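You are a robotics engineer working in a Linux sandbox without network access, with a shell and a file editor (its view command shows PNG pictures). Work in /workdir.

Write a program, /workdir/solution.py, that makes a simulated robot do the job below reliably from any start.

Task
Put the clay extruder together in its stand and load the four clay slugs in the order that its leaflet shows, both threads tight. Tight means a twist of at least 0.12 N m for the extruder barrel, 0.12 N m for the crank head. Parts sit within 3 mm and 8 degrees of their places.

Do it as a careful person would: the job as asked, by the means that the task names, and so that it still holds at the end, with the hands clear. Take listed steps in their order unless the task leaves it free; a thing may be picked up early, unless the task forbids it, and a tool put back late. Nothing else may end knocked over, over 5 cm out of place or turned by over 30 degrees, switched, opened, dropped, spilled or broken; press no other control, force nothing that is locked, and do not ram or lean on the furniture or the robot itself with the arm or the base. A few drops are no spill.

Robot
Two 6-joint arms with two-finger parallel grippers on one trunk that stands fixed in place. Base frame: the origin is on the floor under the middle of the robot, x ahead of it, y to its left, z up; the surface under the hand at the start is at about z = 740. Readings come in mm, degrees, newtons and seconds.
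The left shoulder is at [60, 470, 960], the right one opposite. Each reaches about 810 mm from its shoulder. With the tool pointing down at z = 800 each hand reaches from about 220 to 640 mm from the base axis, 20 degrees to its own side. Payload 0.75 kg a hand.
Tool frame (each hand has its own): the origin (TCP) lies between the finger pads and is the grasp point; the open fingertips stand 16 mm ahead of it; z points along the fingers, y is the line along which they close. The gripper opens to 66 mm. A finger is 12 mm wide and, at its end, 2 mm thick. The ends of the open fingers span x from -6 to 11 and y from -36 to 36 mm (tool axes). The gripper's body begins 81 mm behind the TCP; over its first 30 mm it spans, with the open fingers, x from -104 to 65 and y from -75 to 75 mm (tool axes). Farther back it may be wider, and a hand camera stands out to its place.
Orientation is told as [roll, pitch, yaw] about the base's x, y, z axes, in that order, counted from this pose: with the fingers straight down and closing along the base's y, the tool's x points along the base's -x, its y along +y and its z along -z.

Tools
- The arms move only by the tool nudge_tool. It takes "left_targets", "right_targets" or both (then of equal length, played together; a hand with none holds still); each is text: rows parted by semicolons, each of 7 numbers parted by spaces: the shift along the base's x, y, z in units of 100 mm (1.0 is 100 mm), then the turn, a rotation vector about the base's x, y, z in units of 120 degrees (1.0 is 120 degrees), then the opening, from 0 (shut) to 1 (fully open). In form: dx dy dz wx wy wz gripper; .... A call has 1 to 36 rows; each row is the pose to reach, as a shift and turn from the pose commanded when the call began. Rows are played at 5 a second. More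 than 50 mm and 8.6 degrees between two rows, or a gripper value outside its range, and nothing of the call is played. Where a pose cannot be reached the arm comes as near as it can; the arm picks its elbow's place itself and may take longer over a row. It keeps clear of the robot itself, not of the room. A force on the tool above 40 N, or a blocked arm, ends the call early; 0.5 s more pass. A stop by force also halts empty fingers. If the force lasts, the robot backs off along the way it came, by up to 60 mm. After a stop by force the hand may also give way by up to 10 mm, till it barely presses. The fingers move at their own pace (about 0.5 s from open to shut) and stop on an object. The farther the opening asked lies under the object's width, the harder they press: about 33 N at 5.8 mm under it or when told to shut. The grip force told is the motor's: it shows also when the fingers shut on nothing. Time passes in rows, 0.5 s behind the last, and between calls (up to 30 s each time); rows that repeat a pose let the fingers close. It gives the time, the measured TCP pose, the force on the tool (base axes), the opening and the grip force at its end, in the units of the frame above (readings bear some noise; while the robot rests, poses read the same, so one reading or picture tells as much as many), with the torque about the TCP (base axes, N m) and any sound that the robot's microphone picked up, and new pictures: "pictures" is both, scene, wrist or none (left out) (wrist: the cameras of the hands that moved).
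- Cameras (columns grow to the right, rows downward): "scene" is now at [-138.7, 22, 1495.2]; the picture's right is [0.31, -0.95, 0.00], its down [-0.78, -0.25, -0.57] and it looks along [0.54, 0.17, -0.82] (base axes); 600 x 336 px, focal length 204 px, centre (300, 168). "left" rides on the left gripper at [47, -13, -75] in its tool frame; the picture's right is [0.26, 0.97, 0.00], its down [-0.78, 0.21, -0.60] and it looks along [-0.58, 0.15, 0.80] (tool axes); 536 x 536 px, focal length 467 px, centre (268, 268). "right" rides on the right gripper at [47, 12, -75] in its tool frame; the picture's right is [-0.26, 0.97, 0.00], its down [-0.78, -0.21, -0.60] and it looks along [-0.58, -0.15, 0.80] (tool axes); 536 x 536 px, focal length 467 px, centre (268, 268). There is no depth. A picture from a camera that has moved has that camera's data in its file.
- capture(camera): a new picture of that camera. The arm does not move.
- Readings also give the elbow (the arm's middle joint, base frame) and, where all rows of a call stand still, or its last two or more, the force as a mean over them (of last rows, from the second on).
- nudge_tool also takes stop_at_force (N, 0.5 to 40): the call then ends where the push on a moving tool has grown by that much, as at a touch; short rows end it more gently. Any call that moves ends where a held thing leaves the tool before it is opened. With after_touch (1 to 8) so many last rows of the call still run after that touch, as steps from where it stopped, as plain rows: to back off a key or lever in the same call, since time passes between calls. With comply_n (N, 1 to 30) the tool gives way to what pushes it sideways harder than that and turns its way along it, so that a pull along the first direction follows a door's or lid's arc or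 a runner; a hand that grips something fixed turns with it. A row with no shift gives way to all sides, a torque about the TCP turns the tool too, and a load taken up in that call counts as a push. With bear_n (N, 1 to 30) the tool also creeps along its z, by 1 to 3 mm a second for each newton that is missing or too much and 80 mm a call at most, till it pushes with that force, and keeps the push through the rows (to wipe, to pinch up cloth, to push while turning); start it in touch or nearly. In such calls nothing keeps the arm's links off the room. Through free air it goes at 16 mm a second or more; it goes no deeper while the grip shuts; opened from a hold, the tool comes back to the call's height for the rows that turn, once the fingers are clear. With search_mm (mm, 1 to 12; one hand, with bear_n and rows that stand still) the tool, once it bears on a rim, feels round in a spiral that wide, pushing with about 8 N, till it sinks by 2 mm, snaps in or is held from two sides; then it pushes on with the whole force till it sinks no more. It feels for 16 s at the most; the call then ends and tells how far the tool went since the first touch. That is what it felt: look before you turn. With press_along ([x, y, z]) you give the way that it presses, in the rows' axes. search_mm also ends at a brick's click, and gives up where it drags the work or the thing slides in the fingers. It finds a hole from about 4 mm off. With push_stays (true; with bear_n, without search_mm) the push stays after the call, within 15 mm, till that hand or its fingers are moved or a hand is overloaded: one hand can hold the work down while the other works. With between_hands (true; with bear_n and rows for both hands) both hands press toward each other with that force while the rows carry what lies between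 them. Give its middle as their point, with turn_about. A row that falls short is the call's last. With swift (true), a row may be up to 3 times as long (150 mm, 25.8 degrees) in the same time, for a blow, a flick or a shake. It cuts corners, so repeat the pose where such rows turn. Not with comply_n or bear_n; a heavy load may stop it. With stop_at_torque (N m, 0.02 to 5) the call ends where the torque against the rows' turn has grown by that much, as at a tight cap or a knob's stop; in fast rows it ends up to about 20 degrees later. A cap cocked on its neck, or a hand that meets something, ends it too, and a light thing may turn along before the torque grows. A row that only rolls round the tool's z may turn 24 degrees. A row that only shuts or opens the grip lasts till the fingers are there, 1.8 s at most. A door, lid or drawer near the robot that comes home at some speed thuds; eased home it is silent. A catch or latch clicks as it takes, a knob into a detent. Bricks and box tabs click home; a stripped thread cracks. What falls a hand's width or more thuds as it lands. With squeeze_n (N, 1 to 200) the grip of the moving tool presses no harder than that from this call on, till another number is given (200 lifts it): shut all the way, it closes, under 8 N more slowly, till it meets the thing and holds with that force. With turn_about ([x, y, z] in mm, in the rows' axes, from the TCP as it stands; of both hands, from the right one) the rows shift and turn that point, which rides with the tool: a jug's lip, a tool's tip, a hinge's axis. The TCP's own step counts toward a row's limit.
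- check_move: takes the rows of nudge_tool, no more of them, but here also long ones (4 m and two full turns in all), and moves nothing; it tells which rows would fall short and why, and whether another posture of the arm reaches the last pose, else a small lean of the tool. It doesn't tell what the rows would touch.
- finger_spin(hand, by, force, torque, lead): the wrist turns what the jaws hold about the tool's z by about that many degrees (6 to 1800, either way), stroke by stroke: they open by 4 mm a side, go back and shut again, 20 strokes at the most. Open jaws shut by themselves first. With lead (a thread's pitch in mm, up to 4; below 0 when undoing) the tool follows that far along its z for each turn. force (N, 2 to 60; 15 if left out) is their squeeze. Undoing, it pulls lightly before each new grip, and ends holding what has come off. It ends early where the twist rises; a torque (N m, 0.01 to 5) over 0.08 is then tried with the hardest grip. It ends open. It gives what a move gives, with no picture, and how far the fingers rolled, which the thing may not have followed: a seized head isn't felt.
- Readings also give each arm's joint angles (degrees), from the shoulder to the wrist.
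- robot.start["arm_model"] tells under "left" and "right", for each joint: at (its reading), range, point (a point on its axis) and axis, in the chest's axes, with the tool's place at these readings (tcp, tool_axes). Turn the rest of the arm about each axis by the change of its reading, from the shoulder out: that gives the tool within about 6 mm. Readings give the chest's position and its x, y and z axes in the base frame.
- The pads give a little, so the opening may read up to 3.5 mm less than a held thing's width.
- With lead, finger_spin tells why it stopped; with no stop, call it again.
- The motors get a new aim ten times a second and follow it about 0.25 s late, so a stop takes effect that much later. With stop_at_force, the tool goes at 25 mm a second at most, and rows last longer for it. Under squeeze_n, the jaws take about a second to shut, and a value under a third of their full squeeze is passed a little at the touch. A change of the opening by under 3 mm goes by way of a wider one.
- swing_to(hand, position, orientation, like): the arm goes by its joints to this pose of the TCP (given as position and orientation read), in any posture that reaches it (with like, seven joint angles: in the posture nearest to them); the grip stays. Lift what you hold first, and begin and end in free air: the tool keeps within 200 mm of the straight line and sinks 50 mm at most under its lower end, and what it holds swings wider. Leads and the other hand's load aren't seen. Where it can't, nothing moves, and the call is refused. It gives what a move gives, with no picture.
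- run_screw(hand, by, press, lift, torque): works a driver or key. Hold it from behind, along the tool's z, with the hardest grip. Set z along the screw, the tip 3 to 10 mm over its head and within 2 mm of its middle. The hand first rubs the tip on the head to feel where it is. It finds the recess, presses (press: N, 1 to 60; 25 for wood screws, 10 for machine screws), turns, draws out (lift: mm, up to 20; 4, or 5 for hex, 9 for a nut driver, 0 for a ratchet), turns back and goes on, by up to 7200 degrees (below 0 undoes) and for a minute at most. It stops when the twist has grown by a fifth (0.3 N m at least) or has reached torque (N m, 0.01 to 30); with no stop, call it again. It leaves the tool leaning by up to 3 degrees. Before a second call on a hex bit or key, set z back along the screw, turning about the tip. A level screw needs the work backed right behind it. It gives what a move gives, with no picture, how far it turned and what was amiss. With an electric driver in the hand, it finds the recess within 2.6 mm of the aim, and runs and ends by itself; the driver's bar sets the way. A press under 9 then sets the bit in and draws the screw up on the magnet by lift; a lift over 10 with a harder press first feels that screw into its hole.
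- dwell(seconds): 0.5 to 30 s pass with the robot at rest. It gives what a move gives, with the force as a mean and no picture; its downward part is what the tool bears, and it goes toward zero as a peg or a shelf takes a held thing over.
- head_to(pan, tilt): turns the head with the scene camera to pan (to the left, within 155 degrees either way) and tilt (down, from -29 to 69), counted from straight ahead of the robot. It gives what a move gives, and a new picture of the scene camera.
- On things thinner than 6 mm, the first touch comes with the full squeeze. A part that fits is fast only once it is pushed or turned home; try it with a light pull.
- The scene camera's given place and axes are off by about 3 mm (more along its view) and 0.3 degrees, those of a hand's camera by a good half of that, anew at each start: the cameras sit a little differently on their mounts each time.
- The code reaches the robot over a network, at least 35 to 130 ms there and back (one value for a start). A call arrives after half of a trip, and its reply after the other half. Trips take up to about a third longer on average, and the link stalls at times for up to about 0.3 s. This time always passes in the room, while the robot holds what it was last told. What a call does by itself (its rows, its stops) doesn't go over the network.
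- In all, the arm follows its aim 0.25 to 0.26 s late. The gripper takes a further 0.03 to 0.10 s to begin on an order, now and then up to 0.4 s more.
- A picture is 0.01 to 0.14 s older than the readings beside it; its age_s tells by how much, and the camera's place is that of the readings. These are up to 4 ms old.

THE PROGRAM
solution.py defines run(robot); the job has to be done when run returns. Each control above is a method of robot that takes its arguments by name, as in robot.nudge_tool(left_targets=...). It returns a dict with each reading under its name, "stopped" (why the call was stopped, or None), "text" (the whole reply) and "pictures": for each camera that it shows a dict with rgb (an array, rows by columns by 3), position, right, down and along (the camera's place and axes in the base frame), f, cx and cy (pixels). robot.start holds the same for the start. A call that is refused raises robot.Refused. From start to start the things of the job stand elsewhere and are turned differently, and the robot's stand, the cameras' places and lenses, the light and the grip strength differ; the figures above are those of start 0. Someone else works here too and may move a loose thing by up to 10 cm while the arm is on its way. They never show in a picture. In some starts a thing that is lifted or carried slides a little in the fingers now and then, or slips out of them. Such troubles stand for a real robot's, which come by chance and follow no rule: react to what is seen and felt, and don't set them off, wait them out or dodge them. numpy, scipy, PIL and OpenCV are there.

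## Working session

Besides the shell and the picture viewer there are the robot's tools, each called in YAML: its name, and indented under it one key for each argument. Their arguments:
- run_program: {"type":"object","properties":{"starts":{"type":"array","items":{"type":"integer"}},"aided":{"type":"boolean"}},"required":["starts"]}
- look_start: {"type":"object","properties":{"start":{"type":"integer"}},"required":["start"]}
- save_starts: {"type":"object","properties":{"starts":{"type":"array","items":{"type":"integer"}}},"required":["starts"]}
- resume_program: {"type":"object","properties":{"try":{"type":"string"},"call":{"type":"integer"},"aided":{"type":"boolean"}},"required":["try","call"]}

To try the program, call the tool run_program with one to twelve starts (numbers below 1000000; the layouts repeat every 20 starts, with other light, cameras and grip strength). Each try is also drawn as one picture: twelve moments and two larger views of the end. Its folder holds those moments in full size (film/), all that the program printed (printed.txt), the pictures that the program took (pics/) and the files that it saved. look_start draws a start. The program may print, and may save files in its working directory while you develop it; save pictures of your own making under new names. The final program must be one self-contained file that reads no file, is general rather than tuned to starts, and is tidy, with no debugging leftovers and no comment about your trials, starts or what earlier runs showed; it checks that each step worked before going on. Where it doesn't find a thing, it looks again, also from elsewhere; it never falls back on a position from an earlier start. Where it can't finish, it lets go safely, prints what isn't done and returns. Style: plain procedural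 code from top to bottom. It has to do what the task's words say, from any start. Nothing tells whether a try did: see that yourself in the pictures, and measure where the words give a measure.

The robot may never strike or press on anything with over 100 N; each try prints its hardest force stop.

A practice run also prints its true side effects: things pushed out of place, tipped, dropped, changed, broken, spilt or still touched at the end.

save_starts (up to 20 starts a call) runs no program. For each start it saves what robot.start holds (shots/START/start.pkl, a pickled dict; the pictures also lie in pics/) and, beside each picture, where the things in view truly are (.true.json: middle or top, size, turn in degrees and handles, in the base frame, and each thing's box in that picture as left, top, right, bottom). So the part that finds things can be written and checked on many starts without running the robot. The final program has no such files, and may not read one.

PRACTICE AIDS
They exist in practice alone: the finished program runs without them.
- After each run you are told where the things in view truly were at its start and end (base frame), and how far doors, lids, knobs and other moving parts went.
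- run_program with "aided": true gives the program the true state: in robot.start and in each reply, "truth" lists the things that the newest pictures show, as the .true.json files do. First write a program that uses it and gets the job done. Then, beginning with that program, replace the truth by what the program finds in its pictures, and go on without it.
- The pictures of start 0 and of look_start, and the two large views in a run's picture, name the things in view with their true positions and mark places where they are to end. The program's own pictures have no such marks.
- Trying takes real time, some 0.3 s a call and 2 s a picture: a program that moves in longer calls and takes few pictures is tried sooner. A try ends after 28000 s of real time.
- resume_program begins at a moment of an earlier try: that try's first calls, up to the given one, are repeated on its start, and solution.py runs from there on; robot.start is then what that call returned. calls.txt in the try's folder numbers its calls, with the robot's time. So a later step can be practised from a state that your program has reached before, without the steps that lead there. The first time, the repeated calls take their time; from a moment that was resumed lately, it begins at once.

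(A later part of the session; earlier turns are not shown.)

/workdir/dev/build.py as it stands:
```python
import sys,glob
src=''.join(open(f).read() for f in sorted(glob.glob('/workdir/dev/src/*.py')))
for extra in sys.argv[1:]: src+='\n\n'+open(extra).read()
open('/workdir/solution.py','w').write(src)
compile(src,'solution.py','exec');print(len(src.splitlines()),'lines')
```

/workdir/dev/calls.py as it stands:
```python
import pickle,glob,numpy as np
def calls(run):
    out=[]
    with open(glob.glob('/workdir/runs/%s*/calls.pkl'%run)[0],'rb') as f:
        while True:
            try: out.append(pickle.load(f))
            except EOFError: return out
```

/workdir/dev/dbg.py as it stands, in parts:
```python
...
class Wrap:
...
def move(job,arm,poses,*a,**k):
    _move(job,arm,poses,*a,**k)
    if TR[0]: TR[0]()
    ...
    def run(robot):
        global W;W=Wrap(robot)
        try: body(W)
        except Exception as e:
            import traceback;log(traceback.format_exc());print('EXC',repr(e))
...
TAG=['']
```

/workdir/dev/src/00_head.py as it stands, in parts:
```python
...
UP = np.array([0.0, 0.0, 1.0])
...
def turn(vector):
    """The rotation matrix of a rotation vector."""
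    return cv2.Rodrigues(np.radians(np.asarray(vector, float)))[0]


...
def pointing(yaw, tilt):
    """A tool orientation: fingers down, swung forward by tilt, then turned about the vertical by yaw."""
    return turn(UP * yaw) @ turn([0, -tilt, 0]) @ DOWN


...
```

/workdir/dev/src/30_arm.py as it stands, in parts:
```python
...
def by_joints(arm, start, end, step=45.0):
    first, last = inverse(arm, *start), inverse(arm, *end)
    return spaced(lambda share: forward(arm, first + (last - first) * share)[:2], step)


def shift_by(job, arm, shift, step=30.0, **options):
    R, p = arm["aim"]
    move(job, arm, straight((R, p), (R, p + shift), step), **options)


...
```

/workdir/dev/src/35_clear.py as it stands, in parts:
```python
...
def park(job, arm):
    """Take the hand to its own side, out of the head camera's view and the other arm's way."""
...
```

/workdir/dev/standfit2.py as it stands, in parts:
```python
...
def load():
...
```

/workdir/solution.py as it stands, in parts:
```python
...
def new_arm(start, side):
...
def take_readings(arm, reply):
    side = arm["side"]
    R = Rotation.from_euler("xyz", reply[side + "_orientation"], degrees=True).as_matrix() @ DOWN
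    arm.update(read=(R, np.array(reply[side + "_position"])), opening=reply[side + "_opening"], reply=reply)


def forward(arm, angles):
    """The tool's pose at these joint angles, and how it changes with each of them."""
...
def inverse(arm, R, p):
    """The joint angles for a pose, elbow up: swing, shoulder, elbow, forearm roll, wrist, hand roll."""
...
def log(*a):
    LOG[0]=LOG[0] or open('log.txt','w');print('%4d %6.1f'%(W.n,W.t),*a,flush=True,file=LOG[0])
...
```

View /workdir/view/tmp.png

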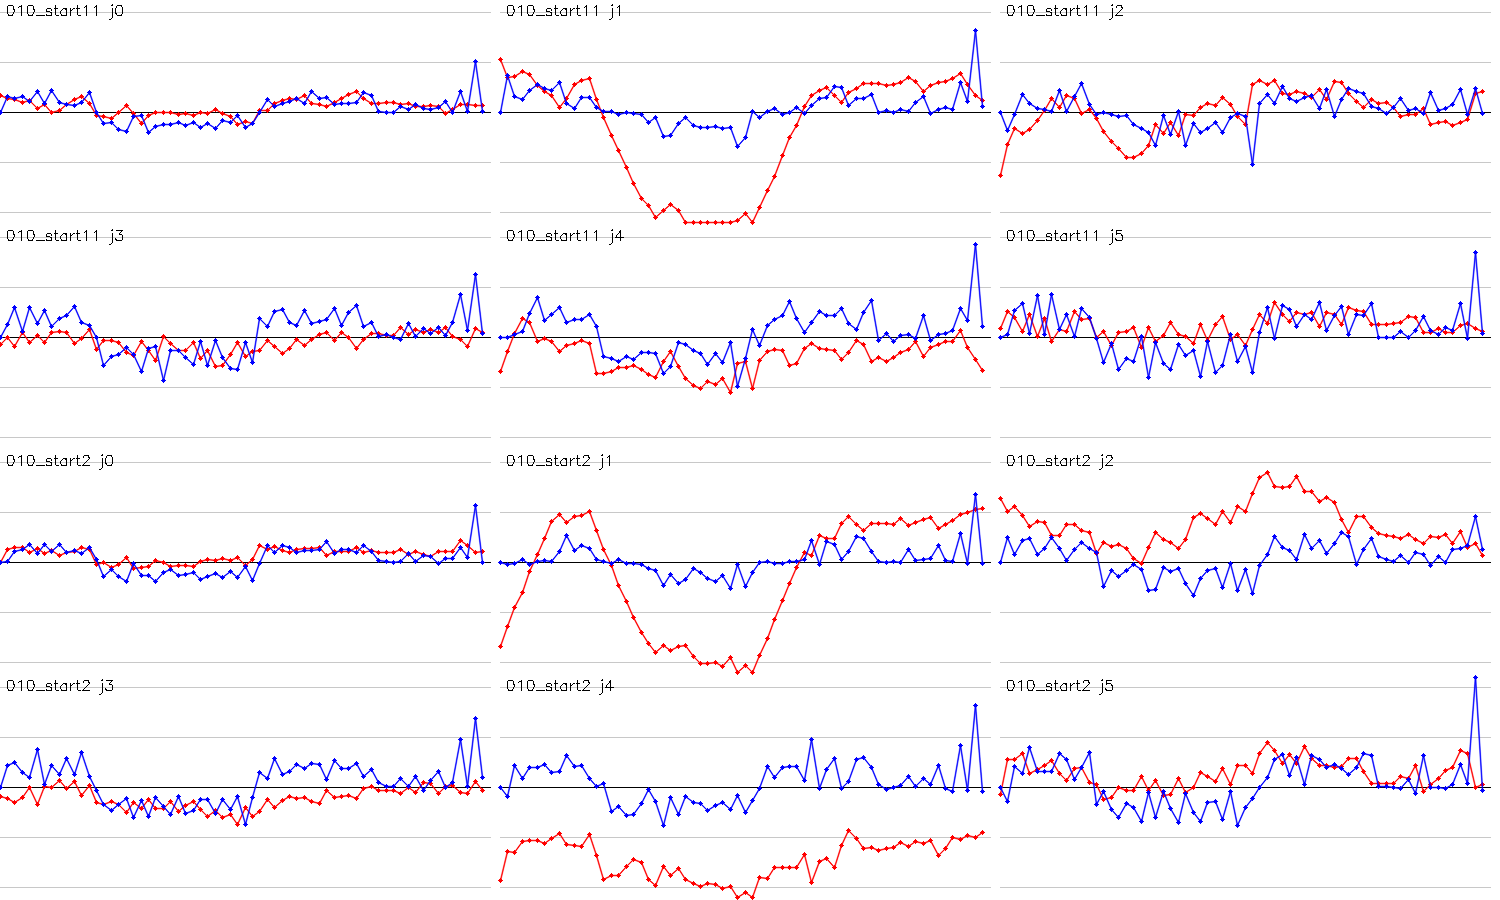

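```bash
cd /workdir && python3 - <<'E'
import sys;sys.path.insert(0,'dev')
from calls import *
np.set_printoptions(precision=2,suppress=True,linewidth=200,floatmode='fixed')
for run in('010_start11','010_start2'):
    C=calls(run)
    for a,b in list(zip(C,C[1:]))[(28 if run[-1]=='1' else 44):]:
        print(b['n'],b['tag'][:4],'e',b['qc']-b['qr'],'d',b['qr']-a['qr'],'dp',b['read'][1]-a['read'][1],'chk',np.abs(b['qr']-b['qj']*np.sign(b['qj']*b['qr'])).round(1)[[0,3,5]])
E
```

```text
30 ramp e [ 0.04 -2.44  0.13 -0.59 -0.95  0.24] d [-0.32 -0.29 -0.21 -0.07 -0.33 -0.70] dp [ 4.00 -0.10  3.80] chk [0.00 0.00 0.10]
31 ramp e [-0.04 -2.46  0.28 -0.57 -0.83  0.41] d [-0.17 -0.33 -0.40 -0.42 -0.52 -0.57] dp [4.80 1.20 5.20] chk [0.00 0.00 0.00]
32 ramp e [-0.08 -2.51  0.14 -0.35 -1.12 -0.05] d [-0.20 -0.31 -0.11 -0.62 -0.12  0.06] dp [ 3.80 -1.60  3.50] chk [0.00 0.10 0.10]
33 ramp e [-0.26 -2.18 -0.08 -0.10 -0.53  0.04] d [-0.07 -0.68 -0.03 -0.65 -0.99 -0.49] dp [4.80 1.40 6.80] chk [0.00 0.00 0.00]
34 ramp e [-0.19 -2.02 -0.25 -0.40 -0.49 -0.16] d [-0.31 -0.50 -0.08 -0.11 -0.44 -0.19] dp [ 3.90 -0.40  5.30] chk [0.00 0.00 0.10]
35 ramp e [-0.22 -2.38  0.56 -0.29 -1.04  0.14] d [-0.22  0.00 -1.06 -0.51  0.15 -0.71] dp [5.50 0.70 5.90] chk [0.00 0.00 0.00]
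36 ramp e [ 0.03 -1.91  0.63 -0.26 -0.46  0.45] d [-0.00 -0.11  0.17  0.37 -0.17  0.09] dp [-1.00  0.70  0.10] chk [0.00 0.00 0.10]
37 ramp e [ 0.04 -1.57  0.54 -0.07 -0.29  0.27] d [0.24 0.01 0.34 0.21 0.23 0.59] dp [-3.70  0.20 -2.10] chk [0.10 0.00 0.10]
38 ramp e [ 0.17 -1.28  0.63 -0.18 -0.24  0.69] d [ 0.12  0.06  0.16  0.51  0.35 -0.02] dp [-3.40  0.30 -1.70] chk [0.00 0.00 0.00]
39 ramp e [ 0.24 -0.88  0.38 -0.33 -0.27  0.46] d [ 0.18 -0.05  0.50  0.55  0.43  0.63] dp [-5.00 -0.60 -2.50] chk [0.00 0.10 0.10]
40 ramp e [ 0.27 -0.52  0.36 -0.22 -0.58  0.31] d [ 0.22 -0.01  0.27  0.29  0.70  0.54] dp [-4.60 -0.90 -1.60] chk [0.00 0.00 0.10]
41 ramp e [ 0.25 -0.26  0.40 -0.05 -0.54  0.50] d [0.27 0.10 0.21 0.23 0.36 0.22] dp [-3.90  0.30 -2.10] chk [0.00 0.10 0.10]
42 ramp e [ 0.33  0.12  0.37 -0.18 -0.23  0.46] d [ 0.17 -0.03  0.29  0.53  0.09  0.44] dp [-3.60  0.90 -1.30] chk [0.10 0.00 0.00]
43 ramp e [ 0.16  0.34  0.28 -0.05 -0.12  0.50] d [0.42 0.13 0.33 0.27 0.29 0.36] dp [-5.30  0.90 -3.00] chk [0.10 0.10 0.00]
44 ramp e [ 0.15  0.42  0.46  0.05 -0.22  0.20] d [0.26 0.27 0.07 0.31 0.50 0.69] dp [-4.10  0.30 -2.90] chk [0.00 0.00 0.10]
45 ramp e [ 0.10  0.49  0.26  0.09 -0.25  0.48] d [0.30 0.28 0.45 0.35 0.42 0.12] dp [-5.40 -0.60 -4.90] chk [0.00 0.00 0.00]
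46 ramp e [ 0.20  0.33  0.60 -0.08 -0.28  0.46] d [ 0.15  0.51 -0.09  0.57  0.43  0.43] dp [-3.60  0.80 -4.10] chk [0.00 0.00 0.10]
47 ramp e [ 0.28  0.19  0.60  0.08 -0.45  0.24] d [0.17 0.49 0.25 0.24 0.57 0.61] dp [-4.10 -1.50 -5.60] chk [0.10 0.00 0.10]
48 ramp e [ 0.36  0.40  0.38 -0.01 -0.32  0.59] d [0.17 0.14 0.47 0.50 0.27 0.06] dp [-4.60 -0.70 -3.50] chk [0.00 0.00 0.10]
49 ramp e [ 0.41  0.48  0.22 -0.24 -0.06  0.53] d [0.20 0.27 0.41 0.62 0.15 0.45] dp [-4.80  0.10 -4.30] chk [0.00 0.10 0.00]
50 ramp e [ 0.27  0.57  0.10 -0.04 -0.15  0.51] d [0.39 0.26 0.37 0.20 0.49 0.43] dp [-5.60 -0.60 -3.90] chk [0.00 0.10 0.10]
51 ramp e [ 0.18  0.56  0.25  0.07 -0.48  0.25] d [0.34 0.35 0.10 0.29 0.73 0.66] dp [-5.30 -0.50 -3.30] chk [0.00 0.10 0.10]
52 stil e [ 0.18  0.57  0.17  0.07 -0.41  0.25] d [ 0.00 -0.01  0.08  0.00 -0.07 -0.00] dp [-0.10 -0.10 -0.30] chk [0.00 0.10 0.10]
53 stil e [ 0.18  0.53  0.19  0.03 -0.49  0.26] d [-0.00  0.04 -0.02  0.04  0.07 -0.01] dp [-0.20 -0.10 -0.20] chk [0.00 0.00 0.10]
54 stil e [ 0.20  0.54  0.10  0.03 -0.40  0.28] d [-0.01 -0.01  0.10 -0.00 -0.09 -0.02] dp [ 0.00 -0.20 -0.40] chk [0.00 0.00 0.00]
55 fine e [ 0.15  0.59 -0.09  0.20 -0.32  0.28] d [ 0.12  0.06  0.26 -0.04  0.03  0.11] dp [-1.60 -0.70 -1.70] chk [0.00 0.10 0.10]
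56 fine e [ 0.18  0.69 -0.05  0.04 -0.25  0.41] d [ 0.05  0.01  0.04  0.27  0.05 -0.01] dp [-1.30  0.50 -0.20] chk [0.00 0.00 0.00]
57 fine e [ 0.10  0.61 -0.04  0.15 -0.09  0.39] d [ 0.15  0.18  0.07  0.01 -0.03  0.14] dp [-1.40  0.40 -1.90] chk [0.10 0.00 0.00]
58 fine e [ 0.11  0.40  0.07  0.10 -0.40  0.10] d [ 0.07  0.31 -0.04  0.17  0.42  0.42] dp [-2.00 -0.70 -2.30] chk [0.00 0.00 0.00]
59 fine e [ 0.12  0.53 -0.25  0.16 -0.21  0.09] d [ 0.06 -0.03  0.40  0.06 -0.06  0.12] dp [-1.60 -1.00 -1.60] chk [0.00 0.10 0.00]
60 fine e [ 0.11  0.59 -0.21  0.09 -0.15  0.17] d [0.09 0.05 0.03 0.19 0.06 0.05] dp [-1.40  0.50 -0.50] chk [0.00 0.10 0.10]
61 fine e [-0.02  0.60 -0.20  0.18 -0.09  0.10] d [0.21 0.09 0.06 0.02 0.06 0.19] dp [-1.90  0.50 -1.00] chk [0.10 0.00 0.10]
62 fine e [ 0.06  0.67 -0.27  0.01 -0.09  0.09] d [-0.00  0.04  0.14  0.30  0.12  0.13] dp [-1.50 -0.40 -0.90] chk [0.10 0.10 0.10]
63 jump e [ 0.14  0.77 -0.21 -0.05  0.14  0.23] d [0.41 0.60 0.44 0.86 0.57 0.66] dp [-8.30 -0.50 -6.50] chk [0.00 0.00 0.10]
64 stil e [ 0.14  0.56 -0.15 -0.18 -0.20  0.26] d [ 0.00  0.21 -0.06  0.13  0.34 -0.04] dp [-1.10 -0.70 -1.30] chk [0.00 0.00 0.00]
65 jump e [ 0.14  0.33  0.38  0.17 -0.45  0.17] d [1.00 1.62 0.47 1.24 1.84 1.69] dp [-17.20  -2.50 -13.70] chk [0.00 0.10 0.00]
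66 stil e [ 0.13  0.22  0.40  0.10 -0.66  0.10] d [ 0.00  0.11 -0.02  0.08  0.22  0.07] dp [-0.70 -0.50 -0.60] chk [0.00 0.00 0.10]
46 ramp e [ 0.20  0.47  1.19 -0.21 -1.60  0.38] d [0.17 0.36 0.36 0.54 0.58 0.46] dp [-5.10 -1.10 -5.00] chk [0.00 0.10 0.00]
47 ramp e [ 0.21  0.78  0.85 -0.19 -1.18  0.42] d [ 0.25  0.04  0.58  0.38 -0.02  0.36] dp [-4.40  0.00 -3.30] chk [0.00 0.00 0.10]
48 ramp e [ 0.22  0.91  0.60 -0.16 -0.88  0.56] d [0.24 0.22 0.51 0.37 0.10 0.26] dp [-4.50 -0.30 -4.40] chk [0.10 0.00 0.10]
49 ramp e [ 0.28  0.75  0.90 -0.23 -1.02  0.57] d [ 0.18  0.51 -0.06  0.46  0.54  0.39] dp [-3.90  0.20 -4.10] chk [0.10 0.00 0.10]
50 ramp e [ 0.19  0.62  0.90 -0.04 -1.22  0.30] d [0.34 0.47 0.25 0.21 0.60 0.67] dp [-5.30 -0.90 -5.20] chk [0.00 0.10 0.10]
51 ramp e [ 0.23  0.77  0.68  0.02 -1.21  0.08] d [0.22 0.20 0.47 0.34 0.39 0.62] dp [-4.80 -1.30 -3.80] chk [0.00 0.00 0.00]
52 stil e [ 0.20  0.76  0.56 -0.07 -1.26  0.07] d [0.03 0.01 0.12 0.09 0.05 0.01] dp [-0.90 -0.30 -0.60] chk [0.00 0.00 0.10]
53 stil e [ 0.19  0.76  0.52 -0.07 -1.22  0.06] d [ 0.01 -0.00  0.04  0.00 -0.04  0.01] dp [-0.10  0.00 -0.20] chk [0.00 0.00 0.10]
54 stil e [ 0.19  0.76  0.51 -0.07 -1.21  0.06] d [ 0.00  0.01  0.01  0.00 -0.02 -0.00] dp [ 0.00  0.00 -0.10] chk [0.00 0.00 0.10]
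55 fine e [ 0.25  0.87  0.46 -0.13 -1.11  0.21] d [ 0.01 -0.01  0.13  0.18  0.02 -0.02] dp [-1.00 -0.10 -0.50] chk [0.00 0.00 0.00]
56 fine e [ 0.15  0.72  0.56 -0.01 -1.20  0.17] d [ 0.17  0.25 -0.02  0.00  0.21  0.16] dp [-1.80  0.10 -2.00] chk [0.00 0.00 0.10]
57 fine e [ 0.21  0.79  0.45 -0.10 -1.09  0.42] d [ 0.02  0.03  0.18  0.21  0.02 -0.13] dp [-1.30 -0.30 -1.10] chk [0.10 0.10 0.00]
58 fine e [ 0.15  0.85  0.37  0.08 -1.13 -0.09] d [ 0.14  0.05  0.16 -0.07  0.16  0.63] dp [-1.60 -0.60 -1.10] chk [0.00 0.10 0.10]
59 fine e [ 0.11  0.88  0.52  0.07 -1.07  0.04] d [ 0.11  0.07 -0.07  0.14  0.05 -0.01] dp [-1.10  0.90 -0.20] chk [0.00 0.10 0.10]
60 fine e [ 0.22  0.67  0.48 -0.12 -1.37  0.18] d [-0.03  0.32  0.11  0.31  0.42 -0.01] dp [-2.10 -1.50 -3.00] chk [0.00 0.00 0.10]
61 fine e [ 0.22  0.75  0.56  0.00 -1.23  0.32] d [ 0.08  0.02 -0.00 -0.00 -0.02 -0.02] dp [-0.50  0.40 -0.20] chk [0.00 0.10 0.00]
62 fine e [ 0.21  0.84  0.38  0.02 -1.02  0.40] d [ 0.08  0.02  0.25  0.10 -0.09  0.05] dp [-1.40 -0.20 -1.30] chk [0.00 0.00 0.10]
63 jump e [ 0.42  0.96  0.61 -0.12 -1.05  0.74] d [0.29 0.58 0.27 0.94 0.83 0.46] dp [-7.60 -0.80 -5.40] chk [0.00 0.00 0.10]
64 stil e [ 0.33  0.99  0.29 -0.13 -0.97  0.67] d [ 0.10 -0.03  0.32  0.02 -0.08  0.07] dp [-1.50 -0.60 -1.20] chk [0.00 0.00 0.00]
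65 jump e [ 0.20  1.05  0.37  0.11 -1.00 -0.02] d [1.13 1.34 0.92 1.36 1.63 2.29] dp [-18.90  -2.40 -13.40] chk [0.00 0.00 0.10]
66 stil e [ 0.22  1.07  0.12 -0.08 -0.91  0.05] d [-0.02 -0.03  0.25  0.18 -0.09 -0.07] dp [-0.90 -0.50 -0.80] chk [0.00 0.00 0.00]
```

```bash
cd /workdir && cat > dev/an12.py <<'E'
import sys,pickle;sys.path.insert(0,'/workdir')
from solution import *
np.set_printoptions(precision=2,suppress=True,linewidth=200,floatmode='fixed')
for run in('004_start0','006_start0','005_start11'):
  try: st,log=pickle.load(open(f'runs/{run}/log.pkl','rb'))
  except Exception as e: print(e);continue
  for side in('left','right'):
    arm=new_arm(st,side);prev=inverse(arm,*arm['read']);rows=[]
    for l in log:
        if l.get('h')!=side or 'Rc' not in l or side+'_position' not in l['r']: continue
        take_readings(arm,l['r']);q=inverse(arm,*arm['read']);e=inverse(arm,l['Rc'],np.array(l['pc']))-q
        if not l['r']['stopped']: rows.append(np.r_[np.linalg.norm((arm['read'][1]-100*arm['read'][0][:,2]-arm['shoulder'])[:2]),q-prev,e])
        prev=q
    A=np.array(rows)
    if not len(A): continue
    for lo,hi in((150,380),(380,480),(480,560),(560,700)):
        o=''
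        for j in(1,2,4,0,3):
          o+=' | j%d'%j
          for s in(1,-1):
            i=(A[:,0]>lo)&(A[:,0]<=hi)&(s*A[:,1+j]>1.5);v=A[i,7+j]
            o+=' %5.2f~%.1f(%d)'%(np.median(v),v.std(),len(v)) if len(v) else '      -      '
        print(run[:3],side[0],lo,o)
E
python3 dev/an12.py
```

```text
004 l 150  | j1      -       -0.65~0.0(1) | j2  0.07~0.0(1)      -       | j4      -       -0.30~0.0(1) | j0 -0.10~0.0(1)      -       | j3      -            -      
004 l 380  | j1      -            -       | j2      -            -       | j4      -            -       | j0      -            -       | j3      -            -      
004 l 480  | j1      -            -       | j2      -            -       | j4      -            -       | j0      -            -       | j3      -            -      
004 l 560  | j1      -            -       | j2      -            -       | j4      -            -       | j0      -            -       | j3      -            -      
004 r 150  | j1  1.66~0.0(1)      -       | j2 -0.26~0.0(1)      -       | j4  0.03~0.0(1) -0.25~0.0(1) | j0      -            -       | j3      -            -      
004 r 380  | j1      -       -0.03~0.0(1) | j2  0.02~0.3(3)      -       | j4  0.14~0.0(1) -0.22~0.0(1) | j0  0.31~0.1(2) -0.24~0.0(1) | j3 -0.63~0.0(2) -0.71~0.1(2)
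004 r 480  | j1  0.66~0.1(2)      -       | j2 -0.09~0.1(2)      -       | j4  0.18~0.1(2) -0.16~0.0(1) | j0  0.28~0.1(2)  0.22~0.0(1) | j3 -1.38~0.2(2) -1.51~0.0(1)
004 r 560  | j1      -            -       | j2      -            -       | j4      -            -       | j0      -            -       | j3      -            -      
006 l 150  | j1      -       -0.84~0.0(1) | j2  0.28~0.0(1)      -       | j4      -       -0.70~0.0(1) | j0  0.07~0.0(1)      -       | j3      -            -      
006 l 380  | j1      -            -       | j2      -            -       | j4      -            -       | j0      -            -       | j3      -            -      
006 l 480  | j1      -            -       | j2      -            -       | j4      -            -       | j0      -            -       | j3      -            -      
006 l 560  | j1      -            -       | j2      -            -       | j4      -            -       | j0      -            -       | j3      -            -      
006 r 150  | j1      -       -0.69~0.0(1) | j2 10.22~0.0(1)      -       | j4 -19.05~0.0(1)      -       | j0      -        0.66~0.0(1) | j3 -4.89~0.0(1)      -      
006 r 380  | j1  5.95~1.1(3)  0.92~1.9(7) | j2  5.70~2.9(5)  7.39~2.1(5) | j4 -19.17~1.8(5) -20.41~7.7(5) | j0 -0.02~0.4(5) -0.86~0.3(2) | j3 -2.83~0.1(2) -9.23~6.0(4)
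006 r 480  | j1  0.18~1.2(6) -1.91~0.4(6) | j2  0.34~0.6(6)  0.36~3.3(9) | j4 -1.22~6.1(8) -0.77~0.3(4) | j0  0.10~0.2(4)  0.01~0.3(8) | j3 -0.53~1.3(4) -0.29~0.1(4)
006 r 560  | j1  0.18~0.5(5)  5.22~3.1(2) | j2  0.37~0.2(2) -0.02~3.2(4) | j4 -0.50~6.5(4) -0.85~3.3(3) | j0  0.01~0.2(3) -0.16~0.0(3) | j3 -9.45~9.7(2) -0.36~13.9(3)
005 l 150  | j1      -       -2.09~2.7(4) | j2  8.10~3.6(3)  8.67~0.0(1) | j4 -13.26~0.0(1)  5.28~6.7(2) | j0 -0.30~0.0(2)      -       | j3 36.03~33.4(2) 42.85~0.0(1)
005 l 380  | j1 -1.89~2.0(5) -2.35~2.0(5) | j2  7.77~4.5(5)  8.82~4.6(6) | j4 -14.15~0.3(4) -1.37~6.4(7) | j0 -1.10~0.6(4) -1.18~0.7(6) | j3 10.54~9.3(2)  4.73~1.9(4)
005 l 480  | j1 -0.54~0.0(1) -6.89~0.9(2) | j2 12.58~0.0(1)  7.44~6.8(2) | j4 -9.50~8.4(2) -17.74~0.0(1) | j0 -0.00~0.0(1) -0.37~0.0(1) | j3  4.77~0.0(1)  0.06~0.0(1)
005 l 560  | j1 -15.05~0.8(2)      -       | j2      -       30.64~2.9(2) | j4 -24.61~2.3(2)      -       | j0 -1.15~0.0(1)      -       | j3      -        2.90~0.0(1)
005 r 150  | j1 11.84~7.5(4) 13.60~4.6(4) | j2 -2.26~2.9(5) -7.18~5.8(3) | j4  4.45~13.6(5) 10.86~2.2(4) | j0 -14.95~7.2(4) -15.03~3.6(4) | j3 26.09~6.3(5) 36.99~18.5(4)
005 r 380  | j1  2.58~7.1(5)  0.43~9.1(7) | j2 -2.29~11.8(8) -19.98~21.0(7) | j4 37.89~33.2(3)  1.81~27.8(14) | j0 -7.89~5.7(9) -6.84~2.4(5) | j3 39.83~17.5(5) 20.02~35.6(9)
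005 r 480  | j1  0.92~10.1(5) -1.70~2.7(4) | j2 -13.05~10.3(4) -7.30~12.7(4) | j4  0.42~14.9(5) 22.05~18.5(5) | j0 -3.75~3.9(2) -3.06~5.5(8) | j3  5.87~13.6(5) 25.15~16.4(3)
005 r 560  | j1 -23.35~0.0(1)      -       | j2      -       27.73~0.0(1) | j4 -20.40~0.0(1)      -       | j0 -10.04~0.0(1)      -       | j3      -       24.96~0.0(1)
```

```bash
cd /workdir && cat > dev/e2.py <<'E'
@guarded
def run(robot):
    job=dict(robot=robot,stand=None);arms=[new_arm(robot.start,s) for s in('left','right')]
    for arm in arms: park(job,arm)
    for arm in arms:
        sg=np.sign(arm['shoulder'][1])
        for r,tilt in((280,0),(380,0),(480,0),(570,0),(640,24),(700,40)):
            p=arm['shoulder']+turn(-UP*sg*55)@[r,0,0];p[2]=930
            pose=(pointing(-sg*55,tilt),p)
            TAG[0]='go';move(job,arm,by_joints(arm,arm['aim'],pose))
            for dz in(-45,-6,45,6,-45,-6,45,6):
                TAG[0]='%d %d'%(r,dz);shift_by(job,arm,UP*dz,15.)
        TAG[0]='go';park(job,arm)
E
python3 dev/build.py dev/dbg.py dev/e2.py
```

```text
1124 lines
```

run_program:
  starts: [1,4,5]

```text
start 1: the program ran to its end; ended at 137 s after 112 calls; force stops 0; side effects: none; picture: runs/011_start1/film.png
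truly, at the start (base frame, mm): extruder nozzle middle [527.0, -43.0, 749.0], turned 36.0 degrees; die disc middle [482.0, -169.0, 757.0], turned -98.0 degrees; purple clay slug middle [343.0, -152.0, 747.0], turned -107.0 degrees; white clay slug middle [411.0, 117.0, 747.0], turned 113.0 degrees; pink clay slug middle [538.0, 204.0, 747.0], turned -50.0 degrees; black clay slug middle [310.0, -76.0, 747.0], turned 73.0 degrees; brass piston middle [310.0, 95.0, 748.0], turned -106.0 degrees; extruder barrel middle [254.0, 104.0, 783.0], turned 131.0 degrees; crank head middle [513.0, 129.0, 779.0], turned 106.0 degrees; label middle [393.0, 323.0, 802.0], turned -90.0 degrees; label stand middle [395.0, 323.0, 771.0], turned -90.0 degrees; extruder stand middle [425.0, -15.0, 765.0], turned -90.0 degrees; die rest middle [482.0, -169.0, 747.0], turned -98.0 degrees; pink mailer right inner wall middle [343.0, 413.0, 741.0], turned to -0.0 degrees (shut 90.0, open 0.0); oval teal stone middle [365.0, -335.0, 745.0], turned -90.0 degrees; pink mailer right wall top middle [343.0, 444.0, 741.0], turned to -0.0 degrees (shut 90.0, open 0.0)
truly, at the end (base frame, mm): extruder nozzle middle [527.0, -43.0, 749.0], turned 36.0 degrees; white clay slug middle [411.0, 117.0, 747.0], turned 113.0 degrees; pink clay slug middle [538.0, 204.0, 747.0], turned -50.0 degrees; brass piston middle [310.0, 95.0, 748.0], turned -106.0 degrees; extruder barrel middle [254.0, 104.0, 783.0], turned 131.0 degrees; crank head middle [513.0, 129.0, 779.0], turned 106.0 degrees; label middle [393.0, 323.0, 802.0], turned -90.0 degrees; pink mailer right outer wall middle [343.0, 475.0, 741.0], turned to -0.0 degrees (shut 90.0, open 0.0); pink mailer right wall top middle [343.0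, 444.0, 741.0], turned to -0.0 degrees (shut 90.0, open 0.0); brass necklace middle [394.0, -540.0, 753.0], turned -90.0 degrees; pink mailer right inner wall middle [343.0, 413.0, 741.0], turned to -0.0 degrees (shut 90.0, open 0.0); pink mailer right front ear middle [265.0, 484.0, 741.0], turned to -0.0 degrees (shut 90.0, open 0.0); setting pad middle [395.0, -540.0, 745.0], turned -90.0 degrees; pink mailer right back ear middle [421.0, 484.0, 741.0], turned to 0.0 degrees (shut 90.0, open 0.0); purple teardrop stone middle [398.0, -384.0, 745.0], turned -115.0 degrees; label stand middle [395.0, 323.0, 771.0], turned -90.0 degrees
truly, parts that move: pink mailer right inner wall turns from 90 (shut) to 0 (open) degrees: -0 at the start, -0 to -0 on the way, -0 at the end; pink mailer right wall top turns from 90 (shut) to 0 (open) degrees: -0 at the start, -0 to -0 on the way, -0 at the end; pink mailer right outer wall turns from 90 (shut) to 0 (open) degrees: -0 at the start, -0 to -0 on the way, -0 at the end; pink mailer right front ear turns from 90 (shut) to 0 (open) degrees: -0 at the start, -0 to -0 on the way, -0 at the end; pink mailer right back ear turns from 90 (shut) to 0 (open) degrees: 0 at the start, 0 to 0 on the way, 0 at the end

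start 4: the program ran to its end; ended at 132 s after 112 calls; force stops 0; side effects: none; picture: runs/011_start4/film.png
truly, at the start (base frame, mm): extruder nozzle middle [289.0, -39.0, 749.0], turned -137.0 degrees; die disc middle [474.0, -81.0, 757.0], turned -87.0 degrees; purple clay slug middle [276.0, 276.0, 747.0], turned 175.0 degrees; white clay slug middle [248.0, 113.0, 747.0], turned -48.0 degrees; pink clay slug middle [543.0, 40.0, 747.0], turned -46.0 degrees; black clay slug middle [353.0, 189.0, 747.0], turned 164.0 degrees; brass piston middle [403.0, -155.0, 748.0], turned -103.0 degrees; extruder barrel middle [298.0, 55.0, 783.0], turned -143.0 degrees; crank head middle [459.0, 239.0, 779.0], turned 157.0 degrees; label middle [393.0, 423.0, 802.0], turned -90.0 degrees; label stand middle [395.0, 423.0, 771.0], turned -90.0 degrees; pink mailer right inner wall middle [343.0, 513.0, 741.0], turned to -0.0 degrees (shut 90.0, open 0.0); extruder stand middle [425.0, 85.0, 765.0], turned -90.0 degrees; pink mailer right back ear middle [421.0, 584.0, 741.0], turned to 0.0 degrees (shut 90.0, open 0.0); pink mailer right lid wing middle [503.0, 591.0, 741.0], turned to 0.0 degrees (shut 90.0, open 0.0); pink mailer right outer wall middle [343.0, 575.0, 741.0], turned to -0.0 degrees (shut 90.0, open 0.0)
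truly, at the end (base frame, mm): extruder nozzle middle [289.0, -39.0, 749.0], turned -137.0 degrees; die disc middle [474.0, -81.0, 757.0], turned -87.0 degrees; purple clay slug middle [276.0, 276.0, 747.0], turned 175.0 degrees; white clay slug middle [248.0, 113.0, 747.0], turned -48.0 degrees; pink clay slug middle [543.0, 40.0, 747.0], turned -46.0 degrees; black clay slug middle [353.0, 189.0, 747.0], turned 164.0 degrees; brass piston middle [403.0, -155.0, 748.0], turned -103.0 degrees; extruder barrel middle [298.0, 55.0, 783.0], turned -143.0 degrees; crank head middle [459.0, 239.0, 779.0], turned 157.0 degrees; label middle [393.0, 423.0, 802.0], turned -90.0 degrees; label stand middle [395.0, 423.0, 771.0], turned -90.0 degrees; brass necklace middle [394.0, -440.0, 753.0], turned -90.0 degrees; pink mailer right inner wall middle [343.0, 513.0, 741.0], turned to -0.0 degrees (shut 90.0, open 0.0); setting pad middle [395.0, -440.0, 745.0], turned -90.0 degrees; pink mailer right outer wall middle [343.0, 575.0, 741.0], turned to -0.0 degrees (shut 90.0, open 0.0); pink mailer right front ear middle [265.0, 584.0, 741.0], turned to -0.0 degrees (shut 90.0, open 0.0)
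truly, parts that move: pink mailer right inner wall turns from 90 (shut) to 0 (open) degrees: -0 at the start, -0 to -0 on the way, -0 at the end; pink mailer right back ear turns from 90 (shut) to 0 (open) degrees: 0 at the start, 0 to 0 on the way, 0 at the end; pink mailer right lid wing turns from 90 (shut) to 0 (open) degrees: 0 at the start, 0 to 0 on the way, 0 at the end; pink mailer right outer wall turns from 90 (shut) to 0 (open) degrees: -0 at the start, -0 to -0 on the way, -0 at the end; pink mailer right front ear turns from 90 (shut) to 0 (open) degrees: -0 at the start, -0 to -0 on the way, -0 at the end

start 5: the program ran to its end; ended at 139 s after 112 calls; force stops 0; side effects: none; picture: runs/011_start5/film.png
truly, at the start (base frame, mm): extruder nozzle middle [531.0, 5.0, 749.0], turned 164.0 degrees; die disc middle [336.0, -91.0, 757.0], turned -115.0 degrees; purple clay slug middle [490.0, 170.0, 747.0], turned 75.0 degrees; white clay slug middle [405.0, -122.0, 747.0], turned 29.0 degrees; pink clay slug middle [320.0, 2.0, 747.0], turned -125.0 degrees; black clay slug middle [333.0, 157.0, 747.0], turned -120.0 degrees; brass piston middle [518.0, 70.0, 748.0], turned -103.0 degrees; extruder barrel middle [238.0, 74.0, 783.0], turned 2.0 degrees; crank head middle [498.0, -181.0, 779.0], turned 146.0 degrees; extruder stand middle [425.0, 35.0, 765.0], turned -90.0 degrees; label middle [393.0, 373.0, 802.0], turned -90.0 degrees; die rest middle [336.0, -91.0, 747.0], turned -115.0 degrees; label stand middle [395.0, 373.0, 771.0], turned -90.0 degrees; oval teal stone middle [365.0, -285.0, 745.0], turned -90.0 degrees; small daisy stone middle [330.0, -332.0, 745.0], turned -70.0 degrees; round yellow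 stone middle [430.0, -285.0, 745.0], turned -105.0 degrees
truly, at the end (base frame, mm): extruder nozzle middle [531.0, 5.0, 749.0], turned 164.0 degrees; die disc middle [336.0, -91.0, 757.0], turned -115.0 degrees; purple clay slug middle [490.0, 170.0, 747.0], turned 75.0 degrees; black clay slug middle [333.0, 157.0, 747.0], turned -120.0 degrees; brass piston middle [518.0, 70.0, 748.0], turned -103.0 degrees; extruder barrel middle [238.0, 74.0, 783.0], turned 2.0 degrees; crank head middle [498.0, -181.0, 779.0], turned 146.0 degrees; label middle [393.0, 373.0, 802.0], turned -90.0 degrees; brass necklace middle [394.0, -490.0, 753.0], turned -90.0 degrees; setting pad middle [395.0, -490.0, 745.0], turned -90.0 degrees; pink mailer right inner wall middle [343.0, 463.0, 741.0], turned to -0.0 degrees (shut 90.0, open 0.0); pink mailer right wall top middle [343.0, 494.0, 741.0], turned to -0.0 degrees (shut 90.0, open 0.0); pink mailer right outer wall middle [343.0, 525.0, 741.0], turned to -0.0 degrees (shut 90.0, open 0.0); label stand middle [395.0, 373.0, 771.0], turned -90.0 degrees; pink mailer right front ear middle [265.0, 534.0, 741.0], turned to -0.0 degrees (shut 90.0, open 0.0); pink mailer right back ear middle [421.0, 534.0, 741.0], turned to 0.0 degrees (shut 90.0, open 0.0)
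truly, parts that move: pink mailer right inner wall turns from 90 (shut) to 0 (open) degrees: -0 at the start, -0 to -0 on the way, -0 at the end; pink mailer right wall top turns from 90 (shut) to 0 (open) degrees: -0 at the start, -0 to -0 on the way, -0 at the end; pink mailer right outer wall turns from 90 (shut) to 0 (open) degrees: -0 at the start, -0 to -0 on the way, -0 at the end; pink mailer right front ear turns from 90 (shut) to 0 (open) degrees: -0 at the start, -0 to -0 on the way, -0 at the end; pink mailer right back ear turns from 90 (shut) to 0 (open) degrees: 0 at the start, 0 to 0 on the way, 0 at the end
```

```bash
cd /workdir && python3 - <<'E'
import sys;sys.path.insert(0,'dev')
from calls import *
np.set_printoptions(precision=2,suppress=True,linewidth=200,floatmode='fixed')
for run in('011_start1','011_start4','011_start5'):
    C=calls(run)
    for side in('left','right'):
        o=[]
        for r in(280,380,480,570,640,700):
            g=lambda dz:np.mean([c['qc']-c['qr'] for c in C if c['side']==side and c['tag'] in('%d %d'%(r,dz),'%d %d'%(r,6*np.sign(dz)))],0)
            d,u=g(-45),g(45);o.append('%5.2f %5.2f (%.2f) e%5.2f %5.2f'%(d[1],u[1],d[1]-u[1],d[2],u[2]))
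        print(run[-2:],side[0],' | '.join(o))
C=calls('011_start4')
for a,b in list(zip(C,C[1:]))[29:47]: print(b['tag'],b['qc']-b['qr'],b['read'][1]-a['read'][1],b['F'])
E
```

```text
t1 l  1.31 -0.73 (2.04) e 0.59 -0.30 |  0.97 -1.31 (2.28) e 0.37 -0.63 |  0.58 -1.98 (2.55) e 0.42 -0.50 | -0.56 -0.08 (-0.48) e 0.25  0.03 | -1.40 -2.59 (1.19) e 0.32 -0.38 | -0.18 -1.93 (1.75) e 0.56 -0.80
t1 r  1.56 -0.62 (2.18) e 0.46 -0.07 |  1.09 -1.15 (2.24) e 0.40 -0.39 |  0.82 -1.69 (2.51) e 0.08 -0.78 | -0.20 -0.33 (0.13) e-0.07 -0.85 | -1.02 -2.37 (1.35) e 0.11 -0.62 |  0.46 -1.63 (2.09) e-0.26 -1.08
t4 l  1.46 -0.70 (2.16) e 0.73  0.02 |  0.99 -1.23 (2.21) e 0.53 -0.36 |  0.62 -1.96 (2.57) e 0.55 -0.37 | -1.41 -0.89 (-0.53) e 1.09  0.59 | -0.96 -1.95 (0.99) e-0.02 -0.76 |  0.34 -1.61 (1.95) e-0.31 -0.92
t4 r  1.64 -0.37 (2.00) e 0.70 -0.03 |  1.16 -1.08 (2.24) e 0.54 -0.17 |  0.85 -1.71 (2.57) e 0.22 -0.39 |  0.09  0.18 (-0.10) e-0.04 -0.56 | -0.62 -2.09 (1.47) e 0.29 -0.48 |  1.01 -1.07 (2.07) e-0.95 -1.38
t5 l  1.54 -0.60 (2.14) e 0.74 -0.04 |  0.96 -1.38 (2.35) e 0.66 -0.23 |  0.64 -1.99 (2.63) e 0.55 -0.24 | -1.47 -0.70 (-0.77) e 0.85  0.49 | -1.15 -2.41 (1.25) e 0.25 -0.35 |  0.31 -1.48 (1.79) e 0.21 -0.41
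t5 r  1.24 -0.76 (1.99) e 0.49 -0.10 |  0.84 -1.34 (2.18) e 0.40 -0.27 |  0.56 -1.97 (2.53) e 0.26 -0.44 | -1.34 -0.60 (-0.74) e 0.42  0.04 | -0.82 -2.00 (1.18) e-0.44 -1.21 |  0.52 -1.23 (1.75) e-0.53 -1.31
570 -45 [-0.11 -1.52  1.39 -0.00 -1.26 -0.11] [ -0.20   0.10 -52.10] [12.3, -17.5, 2.6]
570 -6 [-0.10 -1.36  1.22 -0.00 -1.27 -0.10] [-0.30  0.30 -5.20] [13.4, -17.7, 2.8]
570 45 [-0.09 -1.09  0.77 -0.00 -0.78 -0.19] [ 0.30 -0.50 45.30] [-13.6, 21.1, -6.0]
570 6 [-0.04 -0.66  0.67 -0.00 -0.71 -0.04] [-0.30 -0.50  9.70] [-17.1, 25.1, -6.9]
570 -45 [-0.05 -1.52  1.00 -0.00 -0.98 -0.05] [ -0.40   0.80 -51.80] [13.8, -19.6, 2.6]
570 -6 [-0.08 -1.26  0.76 -0.00 -0.91 -0.08] [ 0.00  0.40 -4.60] [10.8, -14.5, 2.4]
570 45 [-0.05 -1.02  0.25 -0.00 -0.63 -0.05] [-0.30 -0.10 44.70] [-12.5, 18.1, -5.9]
570 6 [-0.03 -0.78  0.67 -0.00 -0.88 -0.03] [ 0.20 -0.60 10.50] [-16.5, 22.5, -6.9]
go [-0.03 -3.21  1.82 -0.10 -1.61  0.01] [ 40.60 -57.30 -21.70] [20.1, -29.3, 1.3]
640 -45 [-0.03 -1.45  0.11 -0.15 -0.67  0.14] [ -1.30   2.10 -35.30] [14.0, -21.0, 1.2]
640 -6 [-0.04 -1.21 -0.12 -0.15 -0.57  0.14] [-0.20  0.40 -4.70] [14.2, -18.7, 0.9]
640 45 [-0.02 -1.92 -1.56 -0.10  0.28  0.03] [-1.60  1.70 28.80] [-1.1, 1.7, -8.6]
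640 6 [ 0.00 -2.03 -0.92 -0.11 -0.05  0.05] [ 0.70 -1.40  8.50] [-3.3, 4.2, -8.3]
640 -45 [-0.02 -0.69 -0.29 -0.11 -0.41  0.05] [  1.00  -1.10 -26.50] [11.8, -15.4, 2.8]
640 -6 [-0.02 -0.48  0.23 -0.11 -0.75  0.04] [ 0.80 -1.10 -0.70] [8.2, -12.9, 2.3]
640 45 [ 0.00 -1.87 -0.41 -0.11 -0.22  0.05] [-1.10  1.20 26.10] [-5.8, 9.0, -6.3]
640 6 [ 0.03 -1.98 -0.17 -0.12 -0.45  0.09] [-0.10 -0.40  6.00] [-4.6, 7.2, -7.8]
go [-0.03 -0.11 -0.27 -0.06 -0.62  0.09] [ 35.40 -49.60  19.10] [-6.8, 9.2, 2.2]
```

```bash
cd /workdir && cat > dev/an13.py <<'E'
import sys,pickle;sys.path.insert(0,'/workdir');sys.path.insert(0,'dev')
from solution import *
from calls import calls
np.set_printoptions(precision=2,suppress=True,linewidth=200,floatmode='fixed')
for run,s in(('010_start11',11),('010_start2',2),('011_start4',4),('011_start5',5),('009_start11',11)):
    st=pickle.load(open(f'shots/{s}/start.pkl','rb'));C=[c for c in calls(run) if c['side']=='right' and c['qr'][2]>30] if run[:3]!='009' else None
    if C is None: continue
    arm=new_arm(st,'right');T=[];E=[]
    for c in C:
        J=forward(arm,c['qr'])[2];T.append(np.degrees(J[:3].T@c['F'])/1000+J[3:].T@c['T']);E.append(c['qc']-c['qr'])
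    T=np.array(T);E=np.array(E);o=''
    for j in range(6):
        k,b=np.polyfit(E[:,j],T[:,j],1);o+=' | k %.2f b %.2f r %.2f sdT %.2f'%(k,b,np.corrcoef(E[:,j],T[:,j])[0,1],T[:,j].std())
    print(run,o)
    if s==11:
        for c,t,e in list(zip(C,T,E))[8:40:2]: print(c['n'],t,e)
E
python3 dev/an13.py
```

```text
010_start11  | k -1.27 b 0.06 r -0.61 sdT 0.31 | k -1.42 b -0.60 r -0.81 sdT 2.05 | k -2.38 b -0.15 r -0.49 sdT 2.02 | k -0.51 b -0.12 r -0.52 sdT 0.18 | k -0.29 b -0.23 r -0.07 sdT 1.32 | k -0.09 b 0.01 r -0.44 sdT 0.04
9 [-0.24  0.73  3.68 -0.28  2.45 -0.04] [ 0.04  0.09  0.09  0.12 -0.28  0.16]
11 [-0.23 -1.89 -1.45 -0.11 -0.52  0.01] [ 0.25  0.56  0.28 -0.12 -0.13  0.51]
13 [ 0.09 -2.18 -1.82 -0.02 -0.67 -0.07] [ 0.17  0.67  0.05  0.15 -0.13  0.37]
15 [0.74 0.59 2.08 0.32 1.63 0.04] [-0.09 -0.11 -0.38 -0.07 -0.73  0.10]
17 [0.00 2.68 3.29 0.02 1.48 0.07] [-0.01 -0.77 -0.74 -0.12 -0.60  0.09]
19 [ 0.50  2.91  1.04  0.27 -0.34  0.05] [-0.03 -1.43 -0.91 -0.37 -0.56  0.20]
21 [0.08 3.39 1.69 0.10 0.01 0.04] [-0.07 -1.88 -0.68 -0.26 -0.74  0.20]
23 [ 0.13  3.27  1.45 -0.03 -0.35 -0.00] [-0.02 -1.98 -0.42  0.00 -0.49  0.04]
25 [ 0.32  2.23 -0.09  0.27 -0.90  0.07] [-0.05 -1.96 -0.48 -0.27 -0.58  0.04]
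27 [0.20 3.19 1.69 0.20 0.15 0.05] [-0.07 -2.29 -0.08 -0.12 -0.96 -0.13]
29 [ 0.51  2.39 -0.91  0.27 -1.67  0.02] [-0.03 -2.38  0.17 -0.26 -0.88 -0.06]
31 [0.05 3.60 2.14 0.14 0.13 0.04] [-0.04 -2.46  0.28 -0.57 -0.83  0.41]
33 [ 0.66  0.59 -2.66  0.15 -2.28  0.01] [-0.26 -2.18 -0.08 -0.10 -0.53  0.04]
35 [ 0.05  3.88  2.31  0.23 -0.06  0.08] [-0.22 -2.38  0.56 -0.29 -1.04  0.14]
37 [-0.06 -1.23 -4.49 -0.18 -3.54 -0.01] [ 0.04 -1.57  0.54 -0.07 -0.29  0.27]
39 [-0.22 -0.44 -2.31 -0.25 -2.01 -0.06] [ 0.24 -0.88  0.38 -0.33 -0.27  0.46]
010_start2  | k -0.91 b 0.08 r -0.40 sdT 0.31 | k -1.44 b -0.56 r -0.78 sdT 2.12 | k -2.60 b 1.32 r -0.46 sdT 2.40 | k -0.44 b -0.14 r -0.51 sdT 0.18 | k -0.28 b -0.89 r -0.07 sdT 1.49 | k -0.09 b 0.01 r -0.54 sdT 0.04
011_start4  | k -0.48 b 0.11 r -0.15 sdT 0.30 | k -1.80 b -0.18 r -0.70 sdT 3.07 | k -2.62 b -0.61 r -0.56 sdT 3.40 | k -0.04 b -0.03 r -0.06 sdT 0.12 | k 0.60 b 0.32 r 0.20 sdT 1.80 | k -0.01 b 0.01 r -0.08 sdT 0.03
011_start5  | k 0.27 b -0.18 r 0.12 sdT 0.28 | k -1.45 b -0.56 r -0.61 sdT 2.72 | k -2.85 b -1.12 r -0.67 sdT 2.92 | k -0.09 b -0.11 r -0.25 sdT 0.10 | k 0.57 b -0.12 r 0.18 sdT 1.75 | k 0.00 b -0.01 r 0.04 sdT 0.03
```

```bash
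cd /workdir && cat > dev/an13.py <<'E'
import sys,pickle;sys.path.insert(0,'/workdir');sys.path.insert(0,'dev')
from solution import *
from calls import calls
np.set_printoptions(precision=2,suppress=True,linewidth=200,floatmode='fixed')
for run,s in(('010_start11',11),('010_start2',2)):
    st=pickle.load(open(f'shots/{s}/start.pkl','rb'));C=[c for c in calls(run) if c['side']=='right' and c['qr'][2]>30][1:]
    arm=new_arm(st,'right');T=[];E=[];D=[]
    for a,c in zip(C,C[1:]):
        J=forward(arm,c['qr'])[2];T.append(np.r_[np.degrees(J[:3].T@c['F'])/1000,J[3:].T@c['T']]);E.append(c['qc']-c['qr'])
    T=np.array(T);E=np.c_[E,np.ones(len(E))]
    for name,Y in(('F',T[:,:6]),('T',T[:,6:]),('sum',T[:,:6]+T[:,6:])):
        M=np.linalg.lstsq(E,Y,rcond=None)[0];print(run,name);print(np.c_[M.T,(Y-E@M).std(0)])
E
python3 dev/an13.py
```

```text
010_start11 F
[[-1.24  0.01 -0.14 -0.37 -0.12  0.09 -0.05  0.24]
 [-0.06 -0.69 -1.20 -1.07 -2.09 -0.49 -1.09  0.85]
 [-0.14  1.20 -1.21 -1.94 -4.30 -1.59 -1.15  1.47]
 [-0.44  0.01 -0.06 -0.15 -0.05  0.06 -0.04  0.09]
 [-0.11  1.35 -0.43 -1.14 -2.62 -1.10 -0.45  0.84]
 [ 0.00  0.00  0.00  0.00  0.00  0.00  0.00  0.00]]
010_start11 T
[[ 0.12  0.00  0.02  0.08 -0.00  0.00  0.00  0.03]
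 [-0.05 -0.10 -0.47  0.20 -0.37  0.07 -0.28  0.19]
 [-0.05 -0.10 -0.47  0.20 -0.37  0.07 -0.28  0.19]
 [-0.19 -0.00 -0.05 -0.11 -0.06  0.02 -0.06  0.04]
 [-0.05 -0.10 -0.47  0.20 -0.37  0.07 -0.28  0.19]
 [-0.12 -0.01 -0.03 -0.08 -0.01  0.02 -0.01  0.03]]
010_start11 sum
[[-1.12  0.02 -0.12 -0.29 -0.13  0.09 -0.05  0.24]
 [-0.11 -0.79 -1.67 -0.87 -2.45 -0.42 -1.37  0.72]
 [-0.19  1.10 -1.68 -1.74 -4.66 -1.53 -1.43  1.34]
 [-0.63  0.01 -0.11 -0.26 -0.12  0.08 -0.10  0.11]
 [-0.16  1.25 -0.90 -0.94 -2.99 -1.04 -0.73  0.73]
 [-0.12 -0.01 -0.03 -0.08 -0.01  0.02 -0.01  0.03]]
010_start2 F
[[-0.09  0.01 -0.10 -0.34 -0.25 -0.30 -0.31  0.26]
 [-0.05 -0.83 -1.86 -0.47 -2.39 -0.76 -2.26  0.66]
 [ 0.30  1.25 -2.83 -1.16 -6.35 -1.31 -7.20  1.24]
 [ 0.07 -0.01 -0.07 -0.08 -0.06 -0.10 -0.05  0.10]
 [ 0.41  1.46 -1.55 -0.70 -4.25 -0.72 -5.01  0.76]
 [ 0.00  0.00  0.00  0.00  0.00  0.00  0.00  0.00]]
010_start2 T
[[ 0.12  0.01  0.02  0.07  0.01  0.02 -0.00  0.02]
 [-0.61  0.00 -0.24 -0.32 -0.19  0.11 -0.13  0.14]
 [-0.61  0.00 -0.24 -0.32 -0.19  0.11 -0.13  0.14]
 [-0.31 -0.00 -0.07 -0.09 -0.07  0.02 -0.07  0.03]
 [-0.61  0.00 -0.24 -0.32 -0.19  0.12 -0.13  0.15]
 [-0.12 -0.01 -0.03 -0.07 -0.01 -0.02  0.00  0.02]]
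010_start2 sum
[[ 0.03  0.02 -0.08 -0.27 -0.24 -0.28 -0.31  0.26]
 [-0.66 -0.83 -2.10 -0.79 -2.57 -0.65 -2.40  0.56]
 [-0.31  1.25 -3.07 -1.48 -6.54 -1.20 -7.33  1.15]
 [-0.24 -0.02 -0.14 -0.17 -0.13 -0.07 -0.11  0.11]
 [-0.20  1.46 -1.80 -1.02 -4.44 -0.61 -5.14  0.68]
 [-0.12 -0.01 -0.03 -0.07 -0.01 -0.02  0.00  0.02]]
```

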